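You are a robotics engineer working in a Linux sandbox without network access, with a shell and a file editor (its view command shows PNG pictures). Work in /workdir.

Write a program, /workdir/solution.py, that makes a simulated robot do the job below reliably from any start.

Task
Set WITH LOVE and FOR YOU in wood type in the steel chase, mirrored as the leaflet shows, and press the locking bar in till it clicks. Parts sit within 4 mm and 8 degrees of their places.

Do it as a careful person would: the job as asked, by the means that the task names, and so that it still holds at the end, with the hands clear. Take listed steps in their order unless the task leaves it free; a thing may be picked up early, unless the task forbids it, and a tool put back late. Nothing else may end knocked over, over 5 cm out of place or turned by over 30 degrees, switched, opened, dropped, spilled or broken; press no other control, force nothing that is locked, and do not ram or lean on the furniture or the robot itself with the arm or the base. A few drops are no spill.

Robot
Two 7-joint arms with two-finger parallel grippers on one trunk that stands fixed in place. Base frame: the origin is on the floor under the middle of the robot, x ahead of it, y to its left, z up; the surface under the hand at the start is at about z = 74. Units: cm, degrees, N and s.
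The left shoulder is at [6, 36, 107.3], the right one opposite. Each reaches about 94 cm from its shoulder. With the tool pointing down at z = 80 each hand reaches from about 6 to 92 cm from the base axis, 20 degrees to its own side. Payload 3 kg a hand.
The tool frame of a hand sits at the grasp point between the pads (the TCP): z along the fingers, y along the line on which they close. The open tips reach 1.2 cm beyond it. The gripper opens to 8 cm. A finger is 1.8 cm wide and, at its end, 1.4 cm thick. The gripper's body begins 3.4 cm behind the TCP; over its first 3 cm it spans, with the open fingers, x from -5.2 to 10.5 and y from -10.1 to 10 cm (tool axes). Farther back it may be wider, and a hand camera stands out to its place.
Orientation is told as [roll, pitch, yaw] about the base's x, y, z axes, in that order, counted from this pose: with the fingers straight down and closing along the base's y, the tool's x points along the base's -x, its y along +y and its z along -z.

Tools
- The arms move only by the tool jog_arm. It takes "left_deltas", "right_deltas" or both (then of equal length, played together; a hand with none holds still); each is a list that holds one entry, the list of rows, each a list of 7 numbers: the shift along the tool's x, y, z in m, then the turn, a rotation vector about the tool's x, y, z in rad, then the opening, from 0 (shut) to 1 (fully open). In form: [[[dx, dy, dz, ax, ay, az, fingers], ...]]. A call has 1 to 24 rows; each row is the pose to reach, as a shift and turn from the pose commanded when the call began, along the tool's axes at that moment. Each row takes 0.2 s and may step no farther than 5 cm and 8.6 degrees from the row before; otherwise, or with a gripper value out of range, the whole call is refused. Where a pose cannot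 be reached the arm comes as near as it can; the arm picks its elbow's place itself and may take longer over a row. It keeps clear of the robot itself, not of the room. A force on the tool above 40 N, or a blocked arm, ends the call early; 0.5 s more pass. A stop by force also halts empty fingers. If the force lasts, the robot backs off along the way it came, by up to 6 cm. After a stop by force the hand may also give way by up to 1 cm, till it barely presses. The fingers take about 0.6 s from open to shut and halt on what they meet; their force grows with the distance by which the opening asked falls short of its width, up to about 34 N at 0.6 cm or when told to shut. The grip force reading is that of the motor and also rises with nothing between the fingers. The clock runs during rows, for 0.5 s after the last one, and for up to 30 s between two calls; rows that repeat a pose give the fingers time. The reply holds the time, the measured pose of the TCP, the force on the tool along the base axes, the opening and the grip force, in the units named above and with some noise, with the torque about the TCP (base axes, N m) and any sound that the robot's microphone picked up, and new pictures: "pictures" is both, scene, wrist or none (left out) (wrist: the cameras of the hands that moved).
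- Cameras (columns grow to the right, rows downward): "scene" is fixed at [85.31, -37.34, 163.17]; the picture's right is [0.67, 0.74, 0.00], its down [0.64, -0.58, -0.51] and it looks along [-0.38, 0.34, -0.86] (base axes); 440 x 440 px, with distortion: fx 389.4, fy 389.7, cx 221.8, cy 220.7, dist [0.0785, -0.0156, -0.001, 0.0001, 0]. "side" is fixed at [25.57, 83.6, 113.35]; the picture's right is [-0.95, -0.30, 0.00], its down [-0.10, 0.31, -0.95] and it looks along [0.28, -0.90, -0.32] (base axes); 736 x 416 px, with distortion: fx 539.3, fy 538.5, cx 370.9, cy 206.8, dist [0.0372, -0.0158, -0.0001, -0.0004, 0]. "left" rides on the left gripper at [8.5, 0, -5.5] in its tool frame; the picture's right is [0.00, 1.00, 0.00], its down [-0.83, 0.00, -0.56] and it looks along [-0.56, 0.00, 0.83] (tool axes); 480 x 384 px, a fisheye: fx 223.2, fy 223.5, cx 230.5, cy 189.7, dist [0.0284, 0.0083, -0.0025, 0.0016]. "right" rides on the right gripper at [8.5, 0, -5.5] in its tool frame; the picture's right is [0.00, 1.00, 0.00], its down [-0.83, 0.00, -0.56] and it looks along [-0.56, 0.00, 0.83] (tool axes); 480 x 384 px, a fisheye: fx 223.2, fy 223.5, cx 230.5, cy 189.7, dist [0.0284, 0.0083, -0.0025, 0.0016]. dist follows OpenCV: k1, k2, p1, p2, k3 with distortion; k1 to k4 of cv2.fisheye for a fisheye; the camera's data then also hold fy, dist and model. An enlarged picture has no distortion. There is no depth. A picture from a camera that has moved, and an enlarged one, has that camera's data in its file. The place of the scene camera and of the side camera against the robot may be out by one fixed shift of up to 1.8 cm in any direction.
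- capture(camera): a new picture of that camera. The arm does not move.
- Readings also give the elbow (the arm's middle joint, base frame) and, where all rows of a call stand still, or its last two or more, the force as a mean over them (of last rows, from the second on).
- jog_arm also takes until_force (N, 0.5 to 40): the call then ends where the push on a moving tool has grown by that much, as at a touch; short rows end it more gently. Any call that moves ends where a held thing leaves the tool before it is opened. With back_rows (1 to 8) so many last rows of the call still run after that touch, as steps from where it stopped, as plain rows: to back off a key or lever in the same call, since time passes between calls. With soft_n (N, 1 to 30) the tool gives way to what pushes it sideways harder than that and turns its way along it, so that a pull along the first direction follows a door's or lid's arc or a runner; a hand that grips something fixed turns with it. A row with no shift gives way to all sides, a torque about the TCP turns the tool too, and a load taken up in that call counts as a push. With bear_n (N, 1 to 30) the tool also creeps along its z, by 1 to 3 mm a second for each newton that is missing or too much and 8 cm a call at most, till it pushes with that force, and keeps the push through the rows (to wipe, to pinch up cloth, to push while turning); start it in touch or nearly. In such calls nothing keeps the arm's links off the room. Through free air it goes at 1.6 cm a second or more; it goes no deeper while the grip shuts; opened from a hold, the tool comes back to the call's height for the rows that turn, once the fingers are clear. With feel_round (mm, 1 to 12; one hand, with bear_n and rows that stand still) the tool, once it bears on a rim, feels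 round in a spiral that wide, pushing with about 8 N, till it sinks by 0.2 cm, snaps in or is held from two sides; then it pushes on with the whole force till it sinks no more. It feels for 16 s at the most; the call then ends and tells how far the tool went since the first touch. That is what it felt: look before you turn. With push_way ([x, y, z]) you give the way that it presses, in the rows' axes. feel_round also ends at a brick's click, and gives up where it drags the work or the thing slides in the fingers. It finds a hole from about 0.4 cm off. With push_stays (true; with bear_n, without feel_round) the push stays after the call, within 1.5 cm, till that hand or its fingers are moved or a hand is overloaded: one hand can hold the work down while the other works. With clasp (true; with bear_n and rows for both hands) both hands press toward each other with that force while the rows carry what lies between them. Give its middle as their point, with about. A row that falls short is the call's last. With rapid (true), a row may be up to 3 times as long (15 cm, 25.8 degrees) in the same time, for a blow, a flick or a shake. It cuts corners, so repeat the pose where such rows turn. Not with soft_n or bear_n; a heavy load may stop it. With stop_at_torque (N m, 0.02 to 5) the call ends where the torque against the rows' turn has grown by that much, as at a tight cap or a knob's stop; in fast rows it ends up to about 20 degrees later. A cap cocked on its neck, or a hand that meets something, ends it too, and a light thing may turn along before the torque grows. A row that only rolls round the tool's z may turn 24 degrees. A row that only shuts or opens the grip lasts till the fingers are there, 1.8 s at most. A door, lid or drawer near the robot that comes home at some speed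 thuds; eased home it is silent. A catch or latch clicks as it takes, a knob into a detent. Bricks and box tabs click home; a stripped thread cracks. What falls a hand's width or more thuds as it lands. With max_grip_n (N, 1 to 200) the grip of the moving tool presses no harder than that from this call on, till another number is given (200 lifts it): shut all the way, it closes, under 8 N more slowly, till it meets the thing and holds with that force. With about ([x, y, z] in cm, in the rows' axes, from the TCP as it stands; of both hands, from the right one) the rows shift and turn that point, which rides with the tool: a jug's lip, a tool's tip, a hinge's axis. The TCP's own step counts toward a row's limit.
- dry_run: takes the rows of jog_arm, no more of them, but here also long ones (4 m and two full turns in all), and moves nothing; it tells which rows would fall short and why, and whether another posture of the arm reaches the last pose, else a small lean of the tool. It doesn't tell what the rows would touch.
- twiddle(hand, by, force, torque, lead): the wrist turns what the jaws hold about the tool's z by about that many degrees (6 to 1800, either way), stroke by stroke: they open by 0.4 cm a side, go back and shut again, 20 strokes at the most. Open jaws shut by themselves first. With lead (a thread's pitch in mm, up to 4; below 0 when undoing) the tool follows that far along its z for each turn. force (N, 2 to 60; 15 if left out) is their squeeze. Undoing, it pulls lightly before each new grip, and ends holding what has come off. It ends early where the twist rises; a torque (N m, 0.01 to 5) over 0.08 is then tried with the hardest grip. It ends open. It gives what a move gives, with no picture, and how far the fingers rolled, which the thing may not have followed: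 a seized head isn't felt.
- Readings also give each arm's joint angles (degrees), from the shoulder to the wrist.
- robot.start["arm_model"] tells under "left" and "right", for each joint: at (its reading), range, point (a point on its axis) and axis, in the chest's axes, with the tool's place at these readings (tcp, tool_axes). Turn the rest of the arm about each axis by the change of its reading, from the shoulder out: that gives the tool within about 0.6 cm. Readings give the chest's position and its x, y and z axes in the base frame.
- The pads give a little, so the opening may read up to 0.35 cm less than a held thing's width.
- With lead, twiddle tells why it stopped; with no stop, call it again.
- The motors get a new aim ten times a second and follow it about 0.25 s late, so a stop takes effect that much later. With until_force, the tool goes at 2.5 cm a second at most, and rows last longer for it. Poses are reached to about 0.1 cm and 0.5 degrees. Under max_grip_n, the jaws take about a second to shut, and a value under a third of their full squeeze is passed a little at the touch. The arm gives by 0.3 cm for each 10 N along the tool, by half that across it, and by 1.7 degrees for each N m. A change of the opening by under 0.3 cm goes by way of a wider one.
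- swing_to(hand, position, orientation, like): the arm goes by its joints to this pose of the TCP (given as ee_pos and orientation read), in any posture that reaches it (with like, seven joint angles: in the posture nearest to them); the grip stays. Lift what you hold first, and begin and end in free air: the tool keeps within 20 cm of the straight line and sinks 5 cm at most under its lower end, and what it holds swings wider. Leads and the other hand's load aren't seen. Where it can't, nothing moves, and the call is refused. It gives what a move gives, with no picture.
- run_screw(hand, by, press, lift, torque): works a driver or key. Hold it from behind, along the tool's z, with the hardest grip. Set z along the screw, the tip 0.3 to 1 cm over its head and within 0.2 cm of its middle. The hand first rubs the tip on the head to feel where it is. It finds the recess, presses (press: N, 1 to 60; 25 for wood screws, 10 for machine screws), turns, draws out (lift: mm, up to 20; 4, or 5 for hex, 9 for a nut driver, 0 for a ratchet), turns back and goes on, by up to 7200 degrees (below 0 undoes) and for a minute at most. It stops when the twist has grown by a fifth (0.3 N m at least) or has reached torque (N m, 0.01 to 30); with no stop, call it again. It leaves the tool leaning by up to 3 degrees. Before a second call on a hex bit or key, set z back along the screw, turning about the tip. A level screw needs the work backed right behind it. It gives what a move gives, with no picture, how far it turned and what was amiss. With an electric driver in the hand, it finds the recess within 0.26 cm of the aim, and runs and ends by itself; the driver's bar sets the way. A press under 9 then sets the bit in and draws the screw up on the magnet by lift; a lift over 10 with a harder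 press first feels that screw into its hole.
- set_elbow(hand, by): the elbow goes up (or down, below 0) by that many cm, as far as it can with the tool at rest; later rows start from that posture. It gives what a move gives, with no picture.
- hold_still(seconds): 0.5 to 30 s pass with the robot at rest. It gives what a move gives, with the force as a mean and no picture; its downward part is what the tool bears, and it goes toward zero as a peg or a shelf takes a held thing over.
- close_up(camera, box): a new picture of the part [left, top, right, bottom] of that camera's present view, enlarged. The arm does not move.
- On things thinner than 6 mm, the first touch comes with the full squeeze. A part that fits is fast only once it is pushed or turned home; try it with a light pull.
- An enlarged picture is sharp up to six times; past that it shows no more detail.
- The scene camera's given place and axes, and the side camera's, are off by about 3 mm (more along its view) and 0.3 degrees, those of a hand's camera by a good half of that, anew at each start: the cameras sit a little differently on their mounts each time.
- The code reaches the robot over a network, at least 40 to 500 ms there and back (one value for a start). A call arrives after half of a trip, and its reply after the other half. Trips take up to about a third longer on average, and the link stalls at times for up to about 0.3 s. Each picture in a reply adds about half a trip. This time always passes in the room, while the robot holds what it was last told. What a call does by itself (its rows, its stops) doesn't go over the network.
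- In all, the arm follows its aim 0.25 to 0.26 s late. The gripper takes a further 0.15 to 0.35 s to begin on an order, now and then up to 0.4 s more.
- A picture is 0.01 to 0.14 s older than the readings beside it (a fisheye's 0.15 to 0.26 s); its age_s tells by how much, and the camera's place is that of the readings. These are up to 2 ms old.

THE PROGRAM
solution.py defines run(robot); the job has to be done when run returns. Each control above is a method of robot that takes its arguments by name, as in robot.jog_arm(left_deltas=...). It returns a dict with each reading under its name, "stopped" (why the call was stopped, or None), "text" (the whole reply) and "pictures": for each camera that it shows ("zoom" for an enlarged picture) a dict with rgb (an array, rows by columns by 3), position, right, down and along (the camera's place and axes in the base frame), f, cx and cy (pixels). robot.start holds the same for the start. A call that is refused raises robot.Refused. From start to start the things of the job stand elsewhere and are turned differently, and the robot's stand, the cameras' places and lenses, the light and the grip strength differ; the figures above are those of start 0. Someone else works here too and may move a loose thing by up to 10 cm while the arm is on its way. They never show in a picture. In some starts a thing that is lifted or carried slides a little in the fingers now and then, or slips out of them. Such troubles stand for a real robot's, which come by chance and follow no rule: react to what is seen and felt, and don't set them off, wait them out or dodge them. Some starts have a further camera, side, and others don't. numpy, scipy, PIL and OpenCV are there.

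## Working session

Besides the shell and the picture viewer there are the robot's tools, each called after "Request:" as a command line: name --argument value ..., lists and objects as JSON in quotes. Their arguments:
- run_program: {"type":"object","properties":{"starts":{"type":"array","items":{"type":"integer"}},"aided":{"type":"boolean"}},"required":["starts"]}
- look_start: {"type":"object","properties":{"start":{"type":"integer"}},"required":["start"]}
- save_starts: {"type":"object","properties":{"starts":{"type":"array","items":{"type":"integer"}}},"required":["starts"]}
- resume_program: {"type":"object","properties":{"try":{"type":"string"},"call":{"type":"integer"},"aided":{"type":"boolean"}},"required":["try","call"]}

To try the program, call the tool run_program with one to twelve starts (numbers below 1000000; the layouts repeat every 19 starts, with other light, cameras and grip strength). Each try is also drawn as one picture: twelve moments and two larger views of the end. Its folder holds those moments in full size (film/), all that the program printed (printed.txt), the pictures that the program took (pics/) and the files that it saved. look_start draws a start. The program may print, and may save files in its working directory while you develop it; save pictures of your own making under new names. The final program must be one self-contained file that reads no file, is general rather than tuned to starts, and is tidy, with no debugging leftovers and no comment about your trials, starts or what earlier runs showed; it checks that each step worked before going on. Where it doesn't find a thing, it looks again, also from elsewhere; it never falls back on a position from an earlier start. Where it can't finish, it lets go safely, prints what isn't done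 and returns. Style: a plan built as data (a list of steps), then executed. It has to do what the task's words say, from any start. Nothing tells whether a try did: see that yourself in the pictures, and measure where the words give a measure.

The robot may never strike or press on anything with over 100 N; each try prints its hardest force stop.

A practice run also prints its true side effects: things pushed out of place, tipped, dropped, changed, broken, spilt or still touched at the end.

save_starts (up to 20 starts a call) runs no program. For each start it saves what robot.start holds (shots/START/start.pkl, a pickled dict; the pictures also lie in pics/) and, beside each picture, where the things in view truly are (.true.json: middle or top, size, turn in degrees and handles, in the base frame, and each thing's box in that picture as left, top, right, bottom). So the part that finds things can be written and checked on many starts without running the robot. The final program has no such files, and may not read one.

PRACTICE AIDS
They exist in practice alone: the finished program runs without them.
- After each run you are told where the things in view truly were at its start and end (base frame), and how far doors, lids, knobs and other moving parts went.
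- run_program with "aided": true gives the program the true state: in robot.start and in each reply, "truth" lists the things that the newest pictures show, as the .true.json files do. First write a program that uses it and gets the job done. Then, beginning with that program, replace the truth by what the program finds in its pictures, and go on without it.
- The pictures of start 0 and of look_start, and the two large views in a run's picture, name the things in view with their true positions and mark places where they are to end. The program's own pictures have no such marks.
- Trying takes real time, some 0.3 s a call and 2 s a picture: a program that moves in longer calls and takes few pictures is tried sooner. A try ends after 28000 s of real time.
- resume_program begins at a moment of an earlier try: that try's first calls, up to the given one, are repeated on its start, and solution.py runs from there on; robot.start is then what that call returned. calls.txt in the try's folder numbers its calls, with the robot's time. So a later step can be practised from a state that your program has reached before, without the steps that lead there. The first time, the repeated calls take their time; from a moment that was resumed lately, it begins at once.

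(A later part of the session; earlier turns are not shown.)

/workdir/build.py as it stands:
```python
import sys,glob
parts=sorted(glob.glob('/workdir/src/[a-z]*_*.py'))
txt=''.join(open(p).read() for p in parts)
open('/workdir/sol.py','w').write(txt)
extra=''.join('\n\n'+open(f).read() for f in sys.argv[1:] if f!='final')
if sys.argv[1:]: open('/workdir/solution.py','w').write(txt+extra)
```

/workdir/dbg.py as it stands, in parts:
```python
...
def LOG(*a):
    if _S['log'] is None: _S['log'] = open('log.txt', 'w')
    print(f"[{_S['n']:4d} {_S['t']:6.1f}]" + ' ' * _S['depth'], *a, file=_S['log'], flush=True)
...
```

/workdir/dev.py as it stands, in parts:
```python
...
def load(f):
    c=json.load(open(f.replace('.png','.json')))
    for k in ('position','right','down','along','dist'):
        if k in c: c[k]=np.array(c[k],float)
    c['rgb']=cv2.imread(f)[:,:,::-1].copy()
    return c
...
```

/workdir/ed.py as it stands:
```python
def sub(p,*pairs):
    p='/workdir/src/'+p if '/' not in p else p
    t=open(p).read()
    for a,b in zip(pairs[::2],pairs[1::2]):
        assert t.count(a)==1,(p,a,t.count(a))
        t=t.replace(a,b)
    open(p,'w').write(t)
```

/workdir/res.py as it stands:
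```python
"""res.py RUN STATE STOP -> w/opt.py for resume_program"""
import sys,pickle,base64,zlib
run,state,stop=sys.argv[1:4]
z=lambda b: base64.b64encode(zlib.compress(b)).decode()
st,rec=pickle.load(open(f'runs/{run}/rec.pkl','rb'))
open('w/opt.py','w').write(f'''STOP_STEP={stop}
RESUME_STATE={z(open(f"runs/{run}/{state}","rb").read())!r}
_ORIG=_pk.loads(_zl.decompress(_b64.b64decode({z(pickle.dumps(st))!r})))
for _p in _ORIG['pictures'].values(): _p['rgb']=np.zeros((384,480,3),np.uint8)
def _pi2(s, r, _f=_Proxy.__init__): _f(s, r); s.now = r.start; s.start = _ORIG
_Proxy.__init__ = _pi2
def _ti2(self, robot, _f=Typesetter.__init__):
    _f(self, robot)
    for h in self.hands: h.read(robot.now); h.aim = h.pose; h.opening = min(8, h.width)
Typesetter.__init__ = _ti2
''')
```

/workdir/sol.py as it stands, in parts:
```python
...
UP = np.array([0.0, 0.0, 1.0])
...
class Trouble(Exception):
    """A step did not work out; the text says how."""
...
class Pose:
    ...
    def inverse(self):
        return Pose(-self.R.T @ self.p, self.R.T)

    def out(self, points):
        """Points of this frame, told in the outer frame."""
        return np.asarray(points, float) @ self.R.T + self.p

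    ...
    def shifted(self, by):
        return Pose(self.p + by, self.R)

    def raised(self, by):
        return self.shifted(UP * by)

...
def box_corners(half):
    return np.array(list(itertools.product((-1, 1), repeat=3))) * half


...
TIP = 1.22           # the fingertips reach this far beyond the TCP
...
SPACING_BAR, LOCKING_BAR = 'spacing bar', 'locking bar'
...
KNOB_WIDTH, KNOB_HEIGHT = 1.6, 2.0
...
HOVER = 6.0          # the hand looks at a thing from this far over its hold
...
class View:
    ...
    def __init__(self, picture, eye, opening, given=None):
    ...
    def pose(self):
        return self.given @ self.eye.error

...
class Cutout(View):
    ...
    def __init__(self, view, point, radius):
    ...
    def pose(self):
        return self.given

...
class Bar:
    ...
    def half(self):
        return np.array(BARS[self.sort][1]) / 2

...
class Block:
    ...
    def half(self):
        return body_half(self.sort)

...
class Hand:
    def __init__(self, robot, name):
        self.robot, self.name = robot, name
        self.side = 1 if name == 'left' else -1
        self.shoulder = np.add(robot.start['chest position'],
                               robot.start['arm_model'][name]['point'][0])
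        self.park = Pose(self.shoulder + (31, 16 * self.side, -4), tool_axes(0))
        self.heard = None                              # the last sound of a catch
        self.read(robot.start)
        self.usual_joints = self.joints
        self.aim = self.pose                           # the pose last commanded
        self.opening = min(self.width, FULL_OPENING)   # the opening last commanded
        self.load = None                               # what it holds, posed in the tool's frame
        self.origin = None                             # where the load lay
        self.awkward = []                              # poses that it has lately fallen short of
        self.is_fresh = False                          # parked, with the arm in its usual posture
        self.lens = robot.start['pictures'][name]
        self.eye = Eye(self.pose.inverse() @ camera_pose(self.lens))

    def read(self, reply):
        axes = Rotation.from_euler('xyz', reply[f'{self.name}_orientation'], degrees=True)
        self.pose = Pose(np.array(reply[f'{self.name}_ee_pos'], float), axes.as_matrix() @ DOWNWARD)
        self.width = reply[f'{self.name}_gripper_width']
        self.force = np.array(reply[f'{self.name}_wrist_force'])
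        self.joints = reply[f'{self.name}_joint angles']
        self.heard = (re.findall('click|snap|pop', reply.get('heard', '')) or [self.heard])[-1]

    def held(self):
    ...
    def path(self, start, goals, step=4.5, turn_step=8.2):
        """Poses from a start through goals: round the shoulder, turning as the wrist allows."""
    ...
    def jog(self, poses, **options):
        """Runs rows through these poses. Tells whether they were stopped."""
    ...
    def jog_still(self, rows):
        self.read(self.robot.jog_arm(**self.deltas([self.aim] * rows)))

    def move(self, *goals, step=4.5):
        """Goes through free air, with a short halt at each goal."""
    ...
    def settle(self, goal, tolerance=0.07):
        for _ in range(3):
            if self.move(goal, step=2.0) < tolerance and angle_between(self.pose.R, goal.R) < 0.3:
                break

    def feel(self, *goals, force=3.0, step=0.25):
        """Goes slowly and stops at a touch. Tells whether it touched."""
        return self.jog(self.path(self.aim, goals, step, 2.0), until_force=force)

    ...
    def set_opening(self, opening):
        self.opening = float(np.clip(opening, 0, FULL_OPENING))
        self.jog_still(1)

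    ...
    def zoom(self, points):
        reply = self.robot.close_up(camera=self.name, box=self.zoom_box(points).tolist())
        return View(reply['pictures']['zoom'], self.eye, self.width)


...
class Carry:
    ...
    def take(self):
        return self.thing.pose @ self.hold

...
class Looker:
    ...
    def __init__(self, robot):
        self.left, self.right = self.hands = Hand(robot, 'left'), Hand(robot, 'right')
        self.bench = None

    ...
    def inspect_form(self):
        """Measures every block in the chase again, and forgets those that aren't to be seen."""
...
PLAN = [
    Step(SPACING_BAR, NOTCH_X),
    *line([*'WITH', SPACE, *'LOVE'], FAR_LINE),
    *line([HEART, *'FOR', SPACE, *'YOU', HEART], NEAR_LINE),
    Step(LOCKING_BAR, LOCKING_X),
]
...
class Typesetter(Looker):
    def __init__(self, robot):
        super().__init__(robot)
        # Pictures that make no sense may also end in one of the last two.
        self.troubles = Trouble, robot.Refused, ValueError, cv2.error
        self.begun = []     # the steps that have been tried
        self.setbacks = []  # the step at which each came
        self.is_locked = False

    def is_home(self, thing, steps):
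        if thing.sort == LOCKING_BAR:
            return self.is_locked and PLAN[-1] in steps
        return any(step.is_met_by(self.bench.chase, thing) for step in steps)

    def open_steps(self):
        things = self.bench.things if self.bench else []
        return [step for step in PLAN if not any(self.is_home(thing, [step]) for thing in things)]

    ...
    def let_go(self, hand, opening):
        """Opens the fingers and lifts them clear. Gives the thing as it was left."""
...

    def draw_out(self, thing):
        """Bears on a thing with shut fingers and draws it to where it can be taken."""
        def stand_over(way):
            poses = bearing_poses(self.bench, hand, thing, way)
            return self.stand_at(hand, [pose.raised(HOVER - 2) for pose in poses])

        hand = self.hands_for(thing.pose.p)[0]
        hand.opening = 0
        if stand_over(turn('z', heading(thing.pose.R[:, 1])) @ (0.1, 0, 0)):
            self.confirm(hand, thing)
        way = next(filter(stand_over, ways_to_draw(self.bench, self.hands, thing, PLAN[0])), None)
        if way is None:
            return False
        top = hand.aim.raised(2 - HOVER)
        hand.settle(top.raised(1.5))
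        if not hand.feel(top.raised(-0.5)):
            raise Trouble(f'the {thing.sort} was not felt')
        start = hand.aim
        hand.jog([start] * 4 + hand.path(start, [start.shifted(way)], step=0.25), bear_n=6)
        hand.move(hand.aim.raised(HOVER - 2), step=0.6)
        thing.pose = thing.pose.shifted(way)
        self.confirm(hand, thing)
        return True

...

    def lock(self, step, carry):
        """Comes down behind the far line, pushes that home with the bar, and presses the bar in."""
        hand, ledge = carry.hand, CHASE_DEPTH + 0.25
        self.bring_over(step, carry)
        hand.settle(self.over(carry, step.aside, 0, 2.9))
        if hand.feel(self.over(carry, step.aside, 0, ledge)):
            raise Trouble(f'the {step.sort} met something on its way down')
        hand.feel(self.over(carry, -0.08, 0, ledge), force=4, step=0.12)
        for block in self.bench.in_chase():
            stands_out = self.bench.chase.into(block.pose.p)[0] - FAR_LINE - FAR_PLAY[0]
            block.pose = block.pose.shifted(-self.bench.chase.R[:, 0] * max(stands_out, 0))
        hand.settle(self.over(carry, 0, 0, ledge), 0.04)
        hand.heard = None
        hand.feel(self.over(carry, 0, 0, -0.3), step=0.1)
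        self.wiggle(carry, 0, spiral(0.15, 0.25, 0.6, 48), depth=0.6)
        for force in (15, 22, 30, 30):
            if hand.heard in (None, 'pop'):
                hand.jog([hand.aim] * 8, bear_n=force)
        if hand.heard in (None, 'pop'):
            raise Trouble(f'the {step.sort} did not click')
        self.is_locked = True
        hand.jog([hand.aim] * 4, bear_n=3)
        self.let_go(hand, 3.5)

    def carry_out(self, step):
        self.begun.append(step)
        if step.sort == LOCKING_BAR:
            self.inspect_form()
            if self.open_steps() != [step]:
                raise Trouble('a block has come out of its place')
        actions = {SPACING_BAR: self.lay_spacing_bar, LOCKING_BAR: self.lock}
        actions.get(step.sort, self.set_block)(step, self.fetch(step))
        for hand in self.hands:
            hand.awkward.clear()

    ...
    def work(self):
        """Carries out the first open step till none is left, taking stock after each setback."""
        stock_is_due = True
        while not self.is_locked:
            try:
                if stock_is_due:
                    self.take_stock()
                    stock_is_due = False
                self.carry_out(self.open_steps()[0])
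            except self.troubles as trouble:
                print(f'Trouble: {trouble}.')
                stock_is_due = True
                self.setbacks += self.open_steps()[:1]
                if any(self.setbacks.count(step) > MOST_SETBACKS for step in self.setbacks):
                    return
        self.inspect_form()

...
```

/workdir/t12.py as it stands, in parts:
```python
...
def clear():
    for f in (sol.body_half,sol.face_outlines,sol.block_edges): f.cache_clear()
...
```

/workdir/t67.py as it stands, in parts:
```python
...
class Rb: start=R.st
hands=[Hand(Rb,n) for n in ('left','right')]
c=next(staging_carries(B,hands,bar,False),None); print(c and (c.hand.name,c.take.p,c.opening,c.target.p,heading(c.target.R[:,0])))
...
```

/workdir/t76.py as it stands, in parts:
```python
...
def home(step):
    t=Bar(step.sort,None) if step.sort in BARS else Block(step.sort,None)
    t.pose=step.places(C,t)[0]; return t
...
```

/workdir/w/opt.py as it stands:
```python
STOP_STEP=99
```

```bash
cd /workdir && python3 - <<'EOF'
import pickle,glob,collections
c=collections.Counter()
for f in glob.glob('runs/*/rec.pkl'):
    for r in pickle.load(open(f,'rb'))[1]:
        if r[2].get('heard'): c[r[0],r[2]['heard']]+=1
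print(c)
EOF
cat > w/e.py <<'EOF'
from ed import sub
sub('h_hand.py', """    def __init__(self, robot, name):
""", """    def __init__(self, robot, name, sounds):
""", """        self.heard = None                              # the last sound of a catch
""", """        self.sounds = sounds                           # of the catch; both hands add to them
""", """        self.heard = (re.findall('click|snap|pop', reply.get('heard', '')) or [self.heard])[-1]
""", """        self.sounds.extend(re.findall('click|snap|pop', reply.get('heard', '')))
""")
sub('k_work.py', """        self.left, self.right = self.hands = Hand(robot, 'left'), Hand(robot, 'right')
""", """        self.sounds = []
        self.hands = [Hand(robot, name, self.sounds) for name in ('left', 'right')]
        self.left, self.right = self.hands
""")
sub('l_set.py', """        self.is_locked = False

""", '''
    def has_clicked(self):
        """Whether the catch was last heard to take. It pops when it lets go again."""
        return PLAN[-1] in self.begun and self.sounds[-1:] not in ([], ['pop'])

''', "return self.is_locked and PLAN[-1] in steps", "return self.has_clicked() and PLAN[-1] in steps",
"""        hand.heard = None
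""", """        self.sounds.clear()
""", """        for force in (15, 22, 30, 30):
            if hand.heard in (None, 'pop'):
                hand.jog([hand.aim] * 8, bear_n=force)
        if hand.heard in (None, 'pop'):
            raise Trouble(f'the {step.sort} did not click')
        self.is_locked = True
        hand.jog([hand.aim] * 4, bear_n=3)
        self.let_go(hand, 3.5)
""", """        self.press_in(hand)
        bar = self.let_go(hand, 3.5)
        for _ in range(2):
            if not self.has_clicked():
                print(f'The {bar.sort} has popped; it is pressed in again.')
                self.press_on_knob(hand, bar)
        self.inspect_form()
        if not self.has_clicked():
            raise Trouble(f'the {bar.sort} does not stay in')
""", """    def lock(self, step, carry):
""", '''    def press_in(self, hand):
        """Bears on the locking bar harder and harder till it clicks, and then eases off."""
        for force in (15, 22, 30, 30):
            if not self.has_clicked():
                hand.jog([hand.aim] * 8, bear_n=force)
        if not self.has_clicked():
            raise Trouble(f'the {LOCKING_BAR} did not click')
        hand.jog([hand.aim] * 4, bear_n=3)

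    def press_on_knob(self, hand, bar):
        """Presses the locking bar in with the tips of the shut fingers."""
        hand.set_opening(0)
        self.touch(hand, bar, Pose(bar.pose.p + UP * (bar.half[2] + KNOB_HEIGHT + TIP), hand.aim.R))
        self.press_in(hand)
        hand.move(hand.aim.raised(HOVER - 2), step=0.6)

    def lock(self, step, carry):
''', """        top = hand.aim.raised(2 - HOVER)
        hand.settle(top.raised(1.5))
        if not hand.feel(top.raised(-0.5)):
            raise Trouble(f'the {thing.sort} was not felt')
""", """        self.touch(hand, thing, hand.aim.raised(2 - HOVER))
""", """    def draw_out(self, thing):
""", '''    def touch(self, hand, thing, top):
        """Lowers the shut fingers onto a thing, which they should meet at about this pose."""
        hand.settle(top.raised(1.5))
        if not hand.feel(top.raised(-0.5)):
            raise Trouble(f'the {thing.sort} was not felt')

    def draw_out(self, thing):
''', "        while not self.is_locked:\n", "        while PLAN[-1] in self.open_steps():\n",
"""                    return
        self.inspect_form()
""", """                    return
""")
EOF
PYTHONPATH=. python3 w/e.py && python3 build.py && awk 'length>100' sol.py; grep -n "is_locked\|\.heard" sol.py dbg.py mock.py; sed -i 's/Hand(Rb,n)/Hand(Rb,n,[])/' t7[6-9].py t8*.py t67.py; grep -n "STEP 19" runs/030_start32[146]/log.txt; sed -n 944,952p runs/030_start326/calls.txt; grep -A3 "STEP 19" runs/030_start326/log.txt | cut -c1-250
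```

```text
Counter({('jog_arm', 'snap'): 66, ('jog_arm', 'pop'): 8, ('jog_arm', 'thud'): 2})
runs/030_start321/log.txt:358:[ 923 1197.3] ==== STEP 19 locking bar [3.4 0. ]
runs/030_start324/log.txt:382:[ 992 1320.4] ==== STEP 19 locking bar [3.4 0. ]
runs/030_start326/log.txt:349:[ 916 1173.5] ==== STEP 19 locking bar [3.4 0. ]
944 1190.7 s close_up
945 1190.9 s close_up
946 1191.3 s dry_run
947 1192.6 s jog_arm
948 1193.6 s jog_arm
949 1194.6 s jog_arm
950 1197.1 s jog_arm
951 1198.1 s jog_arm
952 1199.1 s jog_arm
[ 916 1173.5] ==== STEP 19 locking bar [3.4 0. ]
[ 916 1173.5] > inspect
[ 940 1183.8] inspect sp 0.00,0.00 0; W 0.48,0.04 -0; I 0.50,0.01 1; T 0.51,0.05 -0; H -0.01,0.03 0; sp 0.28,0.05 -0; L 0.67,-0.02 1; O 0.06,-0.09 0; V 0.23,0.02 0; E 0.82,-0.11 0; he 0.04,-0.01 0; F 0.00,-0.00 0; O 0.03,-0.07 0; R 0.06,-0.06 -0; sp 
[ 941 1183.8] > pick left locking bar@[37.97 37.81 74.62] tilt0 yaw145.7 take [37.83 37.6  76.77] yaw-124.3 lean-0.0 roll-0.0 open3.2 leave [51.94  0.49 77.97] yaw0.0 lean-0.0 roll-0.0
```

```bash
cd /workdir && sed -i 's/    for h in self.hands: h.read(robot.now).*/    now = robot.hold_still(seconds=0.5)\n    for h in self.hands: h.read(now)/' res.py && python3 res.py 030_start321 state19.pkl 99 && cat > w/x1.py <<'EOF'
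def _lock(self, step, carry, _f=Typesetter.lock):
    self.inspect_form = lambda: None
    _f(self, step, carry); h = carry.hand; B = self.bench; rng = np.random.default_rng(0)
    bar = B.things[-1]; home = bar.pose; hold = carry.leave
    def grip():
        h.opening = 3.2; h.settle(hold.raised(3)); h.feel(hold); h.settle(hold); h.set_opening(0); h.jog_still(2)
        b = [t for t in B.things if t.sort == LOCKING_BAR][0]; B.things.remove(b); h.load = replace(b, pose=h.pose.inverse() @ home)
    def pull():
        n = len(self.sounds); z = h.pose.p[2]; out = []
        for k in range(14):
            h.jog([h.aim.raised(0.08)] * 3); out.append((round(h.pose.p[2] - z, 2), float(h.force[2])))
            if len(self.sounds) > n or h.pose.p[2] - z > 0.4: break
        LOG('XPULL', ' '.join(f'{a}:{b}' for a, b in out), self.sounds[n:])
    for i in range(3):
        grip(); pull(); h.feel(hold.raised(0.1), force=1.5, step=0.05); n = len(self.sounds)
        b = self.let_go(h, 3.5); LOG('X left loose', self.sounds[n:])
        if i == 0: grip(); pull(); h.feel(hold.raised(0.1), force=1.5, step=0.05); b = self.let_go(h, 3.5)
        n = len(self.sounds); b.pose = home
        try: self.press_on_knob(h, b)
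        except Trouble as e: LOG('X', e); h.move(h.aim.raised(4), step=0.6)
        LOG('X knob', self.sounds[n:])
    for i in range(45):
        n = len(self.sounds); grip(); a = self.sounds[n:]
        h.jog(h.path(h.aim, [hold.raised(1.0)], 0.25)); off = np.r_[rng.uniform(-0.12, 0.12, 2), 0]
        h.settle(hold.shifted(off).raised(0.7)); n = len(self.sounds)
        h.feel(hold.shifted(off).raised(-0.3), step=0.1); c = list(self.sounds[n:])
        try: self.press_in(h)
        except Trouble as e: LOG('X', e)
        F = h.force; d = self.sounds[n:]; n = len(self.sounds); b = self.let_go(h, 3.5)
        LOG('X cycle', i, off[:2], a, c, d, F, 'RELEASE', self.sounds[n:])
        if not self.has_clicked():
            h.zoom(home.out(box_corners(b.half))); n = len(self.sounds); b.pose = home
            try: self.press_on_knob(h, b)
            except Trouble as e: LOG('X', e); h.move(h.aim.raised(4), step=0.6)
            LOG('X knob', self.sounds[n:])
Typesetter.lock = _lock
EOF
python3 build.py dbg.py w/opt.py w/x1.py && python3 -c "import solution" && echo ok
```

```text
ok
```

Request:
resume_program --try "030_start321" --call 923

```text
start 321: the program ran to its end; ended at 3182 s after 1536 calls; force stops 2, the hardest at 40 N; side effects: none; picture: runs/031_start321/film.png
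truly, at the start (base frame, cm): spacing bar middle [37.9, 0.5, 75.5], turned -89.0 degrees; letter w block middle [61.0, 3.3, 75.3], turned -110.0 degrees; letter i block middle [26.6, -23.0, 75.2], turned -158.0 degrees; letter t block middle [41.1, -22.8, 76.1], turned -57.0 degrees; letter h block middle [28.1, 9.1, 75.2], turned -65.0 degrees; space block middle [36.5, -33.3, 75.0], turned 44.0 degrees; letter l block middle [28.9, -34.3, 75.2], turned 25.0 degrees; letter o block middle [51.5, 37.9, 75.2], turned -59.0 degrees; letter v block middle [52.3, -27.4, 76.1], turned 37.0 degrees; letter e block middle [32.4, -12.4, 76.1], turned -146.0 degrees; heart block middle [36.3, -19.3, 76.1], turned -126.0 degrees; letter f block middle [26.8, -12.0, 75.2], turned 129.0 degrees; letter o block middle [57.8, 11.3, 76.1], turned -123.0 degrees; letter r block middle [37.9, 28.0, 76.1], turned 36.0 degrees; space block middle [28.1, -0.4, 75.0], turned -99.0 degrees; letter y block middle [54.7, 24.3, 76.1], turned 106.0 degrees
truly, at the end (base frame, cm): spacing bar middle [48.3, 0.6, 75.8], turned -95.0 degrees; letter w block middle [49.7, -7.1, 76.4], turned -95.0 degrees; letter i block middle [49.9, -4.8, 76.4], turned -95.0 degrees; letter t block middle [50.0, -3.2, 76.4], turned -95.0 degrees; letter h block middle [50.2, -1.1, 76.4], turned -95.0 degrees; space block middle [50.4, 0.7, 76.2], turned 85.0 degrees; letter l block middle [50.5, 2.4, 76.4], turned -95.0 degrees; letter o block middle [50.7, 4.4, 76.4], turned -95.0 degrees; letter v block middle [50.9, 6.6, 76.4], turned -95.0 degrees; letter e block middle [51.1, 8.7, 76.4], turned -95.0 degrees; heart block middle [45.4, -7.3, 76.4], turned -96.0 degrees; letter f block middle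 [45.6, -5.3, 76.4], turned -96.0 degrees; letter o block middle [46.5, 4.6, 76.4], turned -95.0 degrees; letter r block middle [46.0, -1.1, 76.4], turned -95.0 degrees; space block middle [46.1, 0.7, 76.2], turned -96.0 degrees; letter y block middle [46.3, 2.5, 76.4], turned -95.0 degrees
Trouble: a block has come out of its place.
Trouble: the fingers met something on the way to the S.
Both lines are set and locked.
```

```bash
cd /workdir; grep -v "  jog\|SOUND\|  dry" runs/031_start321/log.txt | sed 's/np.float64//g; s/  */ /g' | cut -c1-260 | head -110
```

```text
[ 924 1196.1] ==== STEP 19 locking bar [3.4 0. ]
[ 924 1196.1] > inspect
[ 956 1211.3] inspect sp 0.00,0.00 0; W 0.99,-0.21 -1; I 0.95,-0.34 -0; T 0.96,-0.20 -0; H 0.90,-0.23 -1; sp 0.93,-0.01 -1; L 0.81,-0.33 -1; O 0.84,-0.32 1; V 0.99,-0.34 -1; E 1.09,-0.27 -2; he 0.53,-0.04 -1; F 0.48,-0.07 -1; O 0.69,-0.10 -1; R 0.61,-0.12 -2; 
[ 956 1211.3] !! a block has come out of its place
[ 956 1211.3] > clear_hands
[ 956 1211.3] > check_chase
[ 992 1255.4] chase fit 10 [47.98 0.36 76.12] -2.69 0.023
[ 992 1255.4] chase fit 10 [49.23 0.3 76.12] -2.61 0.021
[ 992 1255.4] chase [49.23 0.3 76.12] -2.611185300769151
[ 992 1255.4] > inspect
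[1014 1268.3] inspect sp 0.00,0.00 0; W -0.56,0.31 1; I -0.59,0.31 -0; T -0.73,0.21 -1; H -0.81,0.29 1; sp -0.92,0.04 -0; L -1.00,0.21 0; O -1.02,0.21 -0; V -1.16,0.30 0; E -1.26,0.28 0; he -0.50,0.13 0; F -0.60,0.11 1; O -0.70,0.12 -0; R -0.82,0.10 1; sp -0.9
[1014 1268.3] > survey
[1038 1294.1] > study slab@[45.74 5.9 76.62] [1.5 1.5 1.4] x[1. 0. 0.]
[1052 1315.5] = [S@[46.45 6.18 76.47] tilt90 yaw-93.3 rivF(1),E(1),E(1)] mf 0.11
[1052 1315.5] > study heart@[45.99 8.14 76.87] tilt65 yaw34.2
[1064 1327.4] = [heart@[45.99 8.56 76.77] tilt47 yaw-90.8] mf 0.09
[1064 1327.4] mat [-4.86 0. -1.65] [14.02 30.98 0.45] table [12.21 0.86 0. ] [36.88 51.88 50. ]
[1064 1327.4] locking bar@[32.48 0.54 75.52] tilt0 yaw89.0
[1064 1327.4] A@[ 47.89 -15.12 75.98] tilt0 yaw-87.2
[1064 1327.4] S@[ 47.96 -20.97 75.98] tilt0 yaw-83.9
[1064 1327.4] spacing bar@[48.27 0.34 75.82] tilt0 yaw87.4
[1064 1327.4] W@[50.61 -7.34 76.28] tilt0 yaw-93.4
[1064 1327.4] I@[50.74 -5.15 76.28] tilt0 yaw-92.9
[1064 1327.4] T@[50.65 -3.52 76.28] tilt0 yaw-93.8
[1064 1327.4] H@[50.68 -1.4 76.28] tilt0 yaw-93.2
[1064 1327.4] space@[50.67 0.41 76.22] tilt0 yaw86.8
[1064 1327.4] L@[50.5 2.1 76.28] tilt0 yaw-93.0
[1064 1327.4] O@[50.59 4.13 76.28] tilt0 yaw88.0
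[1064 1327.4] V@[50.69 6.36 76.28] tilt0 yaw-93.2
[1064 1327.4] E@[50.83 8.42 76.28] tilt0 yaw-93.5
[1064 1327.4] heart@[45.77 -7.68 76.28] tilt0 yaw-92.8
[1064 1327.4] F@[45.8 -5.69 76.28] tilt0 yaw-93.2
[1064 1327.4] O@[45.87 -3.65 76.28] tilt0 yaw-93.3
[1064 1327.4] R@[45.95 -1.47 76.28] tilt0 yaw-93.5
[1064 1327.4] space@[46.04 0.38 76.22] tilt0 yaw86.5
[1064 1327.4] Y@[46.12 2.25 76.28] tilt0 yaw-93.2
[1064 1327.4] O@[43.77 17.48 75.98] tilt0 yaw89.5
[1064 1327.4] S@[46.45 6.18 76.47] tilt90 yaw-93.3 rivF(1),E(1),E(1)
[1064 1327.4] heart@[45.99 8.56 76.77] tilt47 yaw-90.8
[1064 1327.4] ==== STEP 16 O [-3.08 3.8 ]
[1064 1327.4] > stage heart@[45.99 8.56 76.77] tilt47 yaw-90.8
[1065 1327.4] > pick left heart@[45.99 8.56 76.77] tilt47 yaw-90.8 take [45.99 8.64 79.08] yaw-0.8 lean0.0 roll-2.0 open3.7 leave [46.85 23.54 77.86] yaw-180.0 lean42.8 roll0.0
[1066 1330.4] > confirm left heart@[45.99 8.56 76.77] tilt47 yaw-90.8
[1067 1330.4] = True heart@[45.95 8.61 76.77] tilt49 yaw-91.0 in chase [-3.66 8.15 0.65] mf 0.01
[1077 1342.9] > put_down left [48.42 23.54 76.17] yaw-90.0 lean-0.0 roll-90.0
[1086 1359.4] > study heart@[48.46 23.59 76.17] tilt90 yaw89.7
[1104 1382.8] = [heart@[48.45 23.75 76.17] tilt90 yaw86.7] mf 0.07
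[1104 1382.8] > stage S@[46.45 6.18 76.47] tilt90 yaw-93.3 rivF(1),E(1),E(1)
[1110 1389.8] > pick right S@[46.45 6.18 76.47] tilt90 yaw-93.3 rivF(1),E(1),E(1) take [46.45 6.18 77.82] yaw-183.3 lean-0.0 roll0.0 open2.4 leave [40.92 25.05 77.52] yaw0.0 lean-0.0 roll-0.0
[1112 1396.0] > confirm right S@[46.45 6.18 76.47] tilt90 yaw-93.3 rivF(1),E(1),E(1)
[1113 1396.0] = True S@[46.48 6.15 76.47] tilt90 yaw-93.8 rivF(1),E(1),E(1) in chase [-3.02 5.71 0.35] mf 0.13
[1119 1402.7] ! pick the fingers met something on the way to the S
[1119 1402.7] ! stage the fingers met something on the way to the S
[1119 1402.7] !! the fingers met something on the way to the S
[1119 1402.7] > clear_hands
[1120 1404.9] > check_chase
[1155 1441.7] chase fit 10 [49.21 0.31 76.12] -2.71 0.02
[1155 1441.7] chase [49.23 0.3 76.12] -2.611185300769151
[1155 1441.7] > inspect
[1178 1454.5] inspect sp 0.00,0.00 0; W -0.04,-0.03 0; I 0.00,0.03 0; T -0.01,0.05 0; H 0.01,0.02 0; sp 0.02,-0.01 0; L 0.02,0.01 -0; O -0.01,0.04 -0; V 0.05,0.04 0; E 0.00,0.01 1; he 0.01,-0.02 0; F 0.01,-0.01 0; O 0.00,-0.02 0; R 0.03,0.00 0; sp 0.04,-0.03 0
[1178 1454.5] > look_into_place O
[1181 1456.8] = False [0.36, 0.33, 0.37, 0.36, 0.4, 0.34]
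[1181 1456.8] > survey
[1201 1481.5] mat [-4.86 0. -1.65] [14.02 30.98 0.45] table [12.21 0.86 0. ] [36.88 51.88 50. ]
[1201 1481.5] heart@[48.45 23.75 76.17] tilt90 yaw86.7
[1201 1481.5] ==== STEP 16 O [-3.08 3.8 ]
[1201 1481.5] > stage S@[46.45 6.44 76.47] tilt90 yaw-96.2 rivF(1),E(1),E(1)
[1219 1490.3] > pick right S@[46.45 6.44 76.47] tilt90 yaw-96.2 rivF(1),E(1),E(1) take [46.45 6.44 77.82] yaw83.8 lean-0.0 roll-0.0 open2.6 leave [40.92 25.05 77.52] yaw0.0 lean-0.0 roll0.0
[1220 1496.1] > confirm right S@[46.45 6.44 76.47] tilt90 yaw-96.2 rivF(1),E(1),E(1)
[1221 1496.1] = True S@[46.55 6.17 76.47] tilt90 yaw-94.7 rivF(1),E(1),E(1) in chase [-2.95 5.74 0.35] mf 0.05
[1221 1496.1] > stage S@[46.55 6.17 76.47] tilt90 yaw-94.7 rivF(1),E(1),E(1)
[1224 1500.6] > pick left S@[46.55 6.17 76.47] tilt90 yaw-94.7 rivF(1),E(1),E(1) take [46.55 6.17 78.39] yaw-4.7 lean0.0 roll-0.0 open2.4 leave [40.92 25.05 78.09] yaw0.0 lean-0.0 roll0.0
[1225 1504.1] > confirm left S@[46.55 6.17 76.47] tilt90 yaw-94.7 rivF(1),E(1),E(1)
[1226 1504.1] = True S@[46.39 6.28 76.47] tilt90 yaw-95.2 rivF(1),E(1),E(1) in chase [-3.11 5.84 0.35] mf 0.05
[1237 1517.9] > put_down left [40.92 25.05 76.17] yaw-90.0 lean-0.0 roll-90.0
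[1245 1530.0] > study S@[41. 24.99 76.17] tilt90 yaw-89.8 rivF(1),E(1),E(1)
[1257 1542.7] = [U@[41.06 24.94 76.17] tilt90 yaw-90.9] mf 0.04
[1258 1542.7] > pick left O@[43.77 17.48 75.98] tilt0 yaw89.5 take [43.77 17.54 77.52] yaw-90.5 lean0.0 roll0.0 open4.1 leave [46.33 4.3 77.82] yaw-92.6 lean-0.0 roll0.0
[1259 1546.9] > confirm left O@[43.77 17.48 75.98] tilt0 yaw89.5
[1260 1546.9] = True O@[43.83 17.5 75.98] tilt0 yaw89.8 in chase [-6.18 16.93 -0.14] mf 0.05
[1270 1559.0] in hand: moved [-0.02 0.01 0.01] [ 0. -0.05 0. ] w 2.47 mf 0.07 0.06811689738519007
[1275 1567.1] wiggle from -0.03 at [-0. 0.5 -0.03]
[1275 1567.1] wiggle -> None [-0. 0.5 -0.03]
[1281 1574.3] left O O@[46.39 4.25 76.28] tilt0 yaw87.3 [-3.02 3.81 0.16] mf 0.05
[1281 1574.3] ==== STEP 17 U [-3.08 6.03]
[1281 1574.3] > stage U@[41.06 24.94 76.17] tilt90 yaw-90.9
[1282 1574.3] > pick left U@[41.06 24.94 76.17] tilt90 yaw-90.9 take [41.46 24.93 76.86] yaw-180.9 lean-30.0 roll0.0 open3.8 leave [40.34 24.85 76.7 ] yaw-160.0 lean50.0 roll-0.0
[1283 1578.0] > confirm left U@[41.06 24.94 76.17] tilt90 yaw-90.9
[1284 1578.0] = True U@[41.06 24.88 76.17] tilt90 yaw-89.6 in chase [-9.28 24.17 0.05] mf 0.05
[1295 1591.7] > put_down left [40.92 25.05 76.18] yaw-70.0 lean-0.0 roll-10.0
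[1303 1605.2] > study U@[40.95 25.08 76.15] tilt10 yaw-70.1
[1321 1627.4] = [U@[40.83 25.08 75.98] tilt0 yaw-70.1] mf 0.06
[1322 1627.4] > pick left U@[40.83 25.08 75.98] tilt0 yaw-70.1 take [40.81 25.13 77.52] yaw-70.1 lean-0.0 roll-0.0 open4.1 leave [46.43 6.52 77.82] yaw-92.6 lean-0.0 roll0.0
[1323 1632.4] > confirm left U@[40.83 25.08 75.98] tilt0 yaw-70.1
[1324 1632.4] = True U@[40.83 25.11 75.98] tilt0 yaw-70.0 in chase [-9.52 24.4 -0.14] mf 0.05
[1337 1647.7] in hand: moved [0.07 0.01 0.02] [ 0. -0.19 0. ] w 2.46 mf 0.06 0.055494384496806874
[1344 1656.8] wiggle from -0.02 at [ 0.05 0.48 -0.02]
[1344 1656.8] wiggle -> None [ 0.05 0.48 -0.02]
[1350 1664.0] left U U@[46.39 6.39 76.28] tilt0 yaw-92.6 [-3.11 5.95 0.16] mf 0.04
[1350 1664.0] ==== STEP 18 heart [-3.08 8.21]
[1350 1664.0] > stage heart@[48.45 23.75 76.17] tilt90 yaw86.7
[1354 1668.8] > pick left heart@[48.45 23.75 76.17] tilt90 yaw86.7 take [48.05 23.77 76.86] yaw-3.3 lean-30.0 roll-0.0 open3.7 leave [47.8 23.54 76.7 ] yaw-180.0 lean50.0 roll-0.0
[1355 1673.2] > confirm left heart@[48.45 23.75 76.17] tilt90 yaw86.7
[1356 1673.2] = True heart@[48.47 23.79 76.17] tilt90 yaw86.8 in chase [-1.84 23.42 0.05] mf 0.05
[1357 1673.2] > stage heart@[48.47 23.79 76.17] tilt90 yaw86.8
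[1360 1678.9] > pick right heart@[48.47 23.79 76.17] tilt90 yaw86.8 take [48.07 23.81 76.86] yaw-3.2 lean-30.0 roll-0.0 open3.7 leave [47.8 23.54 76.7 ] yaw-180.0 lean50.0 roll-0.0
[1361 1683.6] > confirm right heart@[48.47 23.79 76.17] tilt90 yaw86.8
[1362 1683.6] = True heart@[48.5 23.69 76.17] tilt90 yaw87.0 in chase [-1.79 23.32 0.05] mf 0.06
[1363 1683.6] > stage heart@[48.5 23.69 76.17] tilt90 yaw87.0
[1366 1688.4] > pick right heart@[48.5 23.69 76.17] tilt90 yaw87.0 take [47.89 23.72 76.68] yaw-183.0 lean50.0 roll-0.0 open3.7 leave [48.04 23.4 76.88] yaw20.0 lean-30.0 roll0.0
```

```bash
cd /workdir; mkdir -p w/bak; cp -r src w/bak/src_031; grep " X" runs/031_start321/log.txt | sed 's/np.float64//g' | cut -c1-200 | head -120
```

```text
[1510 1866.1] XPULL 0.0:-2.8 0.0:-2.9 0.27:-0.7 ['pop']
[1515 1872.8] X left loose []
[1528 1890.0] XPULL 0.06:0.7 0.06:0.7 0.26:-0.8 0.25:0.1 0.33:-0.5 0.42:-1.3 []
[1541 1908.9] X knob ['snap']
[1551 1924.0] XPULL 0.0:-2.8 0.13:0.4 ['pop']
[1556 1930.0] X left loose []
[1562 1939.4] X knob ['snap']
[1572 1953.0] XPULL 0.0:0.4 0.0:-1.9 0.18:-0.3 ['pop']
[1578 1960.3] X left loose []
[1584 1969.7] X knob ['snap']
[1605 1998.0] X cycle 0 [ 0.03 -0.06] [] [] ['snap'] [-3.7  1.3  4.4] RELEASE []
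[1623 2022.5] X cycle 1 [-0.11 -0.12] [] [] ['snap'] [0.4 2.8 1.6] RELEASE []
[1644 2052.4] X cycle 2 [0.08 0.1 ] [] [] ['snap'] [-3.9 -2.   1.6] RELEASE []
[1664 2080.8] X cycle 3 [0.03 0.06] [] [] ['snap'] [-0.3 -1.5  2.3] RELEASE []
[1684 2109.6] X cycle 4 [0.01 0.1 ] [] [] ['snap'] [-0.4 -3.9  3.2] RELEASE []
[1703 2135.1] X cycle 5 [ 0.08 -0.12] [] [] ['snap'] [-3.   0.7  1.7] RELEASE []
[1722 2162.1] X cycle 6 [ 0.09 -0.11] [] [] ['snap'] [-3.1  1.2  4.8] RELEASE []
[1742 2189.7] X cycle 7 [ 0.06 -0.08] [] [] ['snap'] [-2.4  1.2  2.8] RELEASE []
[1763 2217.5] X cycle 8 [0.09 0.01] [] [] ['snap'] [-0.2 -1.6  2.2] RELEASE []
[1781 2242.6] X cycle 9 [-0.05 -0.02] [] ['snap'] ['snap'] [-3.4 -1.1  3.2] RELEASE []
[1801 2269.8] X cycle 10 [-0.11 -0.09] [] ['snap'] ['snap'] [-0.9 -1.2  3.6] RELEASE []
[1819 2294.5] X cycle 11 [0.04 0.04] [] [] ['snap'] [-1.  -0.5  2.2] RELEASE []
[1836 2317.9] X cycle 12 [ 0.03 -0.03] [] [] ['snap'] [-1.3 -1.3  2.1] RELEASE []
[1855 2345.7] X the locking bar did not click
[1859 2351.4] X cycle 13 [0.12 0.12] [] [] [] [ -8.9 -10.1  27.9] RELEASE ['snap']
[1878 2377.1] X cycle 14 [0.04 0.04] [] [] ['snap'] [-2.3 -1.4  2.8] RELEASE []
[1898 2404.6] X cycle 15 [ 0.05 -0.03] [] [] ['snap'] [-2.   1.2  2. ] RELEASE []
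[1918 2431.6] X cycle 16 [-0.09  0.05] [] ['snap'] ['snap'] [-1.2 -1.   3.4] RELEASE []
[1938 2457.9] X cycle 17 [ 0.01 -0.05] [] ['snap'] ['snap'] [-3.   0.6  4. ] RELEASE []
[1958 2485.4] X cycle 18 [-0.    0.09] [] ['snap'] ['snap'] [ 1.  -3.3  2.1] RELEASE []
[1978 2512.2] X cycle 19 [ 0.1  -0.03] [] [] ['snap'] [-1.8  1.   3.6] RELEASE []
[1999 2540.3] X cycle 20 [ 0.02 -0.04] [] [] ['snap'] [-2.  -0.9  3.6] RELEASE []
[2019 2567.2] X cycle 21 [ 0.02 -0.04] [] ['snap'] ['snap'] [-4.8 -2.8  4.5] RELEASE []
[2039 2594.6] X cycle 22 [-0.03  0.09] [] ['snap'] ['snap'] [-0.3 -5.1  1.2] RELEASE []
[2057 2619.0] X cycle 23 [-0.07  0.03] [] ['snap'] ['snap'] [-1.2 -0.1  2.8] RELEASE []
[2073 2641.7] X cycle 24 [-0.1   0.08] [] ['snap'] ['snap'] [ 0.1 -1.   3. ] RELEASE []
[2094 2669.6] X cycle 25 [ 0.07 -0.06] [] [] ['snap'] [-3.4  1.7  0.9] RELEASE []
[2114 2696.5] X cycle 26 [ 0.09 -0.11] [] [] ['snap'] [-2.6  0.8  3.9] RELEASE []
[2133 2722.6] X cycle 27 [-0.04 -0.08] [] ['snap'] ['snap'] [-1.  -0.4  3.1] RELEASE []
[2154 2751.6] X cycle 28 [-0.01  0.07] [] [] ['snap'] [ 2.1 -1.6  1.2] RELEASE []
[2170 2774.2] X cycle 29 [-0.06 -0.11] [] ['snap'] ['snap'] [ 1.4 -0.3  3.4] RELEASE []
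[2185 2796.3] X cycle 30 [-0.02 -0.07] [] ['snap'] ['snap'] [-2.3 -2.5  3.9] RELEASE []
[2205 2823.6] X cycle 31 [-0.1   0.02] [] ['snap'] ['snap'] [ 0.  -4.6  4.5] RELEASE []
[2221 2846.3] X cycle 32 [-0.05  0.04] [] ['snap'] ['snap', 'pop'] [ 1.  -0.6  2.7] RELEASE ['snap']
[2242 2874.7] X cycle 33 [-0.07  0.11] ['pop'] [] ['snap'] [ 0.2 -4.4  3.6] RELEASE []
[2262 2901.4] X cycle 34 [-0.03 -0.09] [] ['snap'] ['snap'] [0.8 0.9 4.3] RELEASE []
[2282 2929.3] X cycle 35 [0.03 0.1 ] ['pop'] [] ['snap'] [-1.1 -3.3  2.1] RELEASE []
[2301 2956.6] X cycle 36 [-0.01  0.11] [] [] ['snap'] [-0.2 -3.9  3.1] RELEASE []
[2320 2982.8] X cycle 37 [-0.   -0.02] [] ['snap'] ['snap'] [-0.6 -2.1  0.7] RELEASE []
[2345 3018.9] X cycle 38 [0.03 0.12] [] [] ['snap'] [-1.  -0.7  2.5] RELEASE []
[2364 3044.9] X cycle 39 [ 0.11 -0.01] [] [] ['snap'] [-2.   0.9  3. ] RELEASE []
[2384 3072.9] X cycle 40 [ 0.06 -0.  ] [] [] ['snap'] [-0.7 -0.3  3. ] RELEASE []
[2403 3098.5] X cycle 41 [0.01 0.07] [] ['snap'] ['snap'] [-0.7 -3.7  3.1] RELEASE []
[2423 3125.5] X cycle 42 [-0.02  0.06] [] [] ['snap'] [-1.1 -3.5  4.1] RELEASE []
[2438 3149.2] X the locking bar did not click
[2442 3155.3] X cycle 43 [0.05 0.1 ] [] [] [] [ -8.6 -11.   30.2] RELEASE ['snap']
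[2458 3178.3] X cycle 44 [-0.09  0.05] [] ['snap'] ['snap'] [ 2.4 -2.4  0.8] RELEASE []
```

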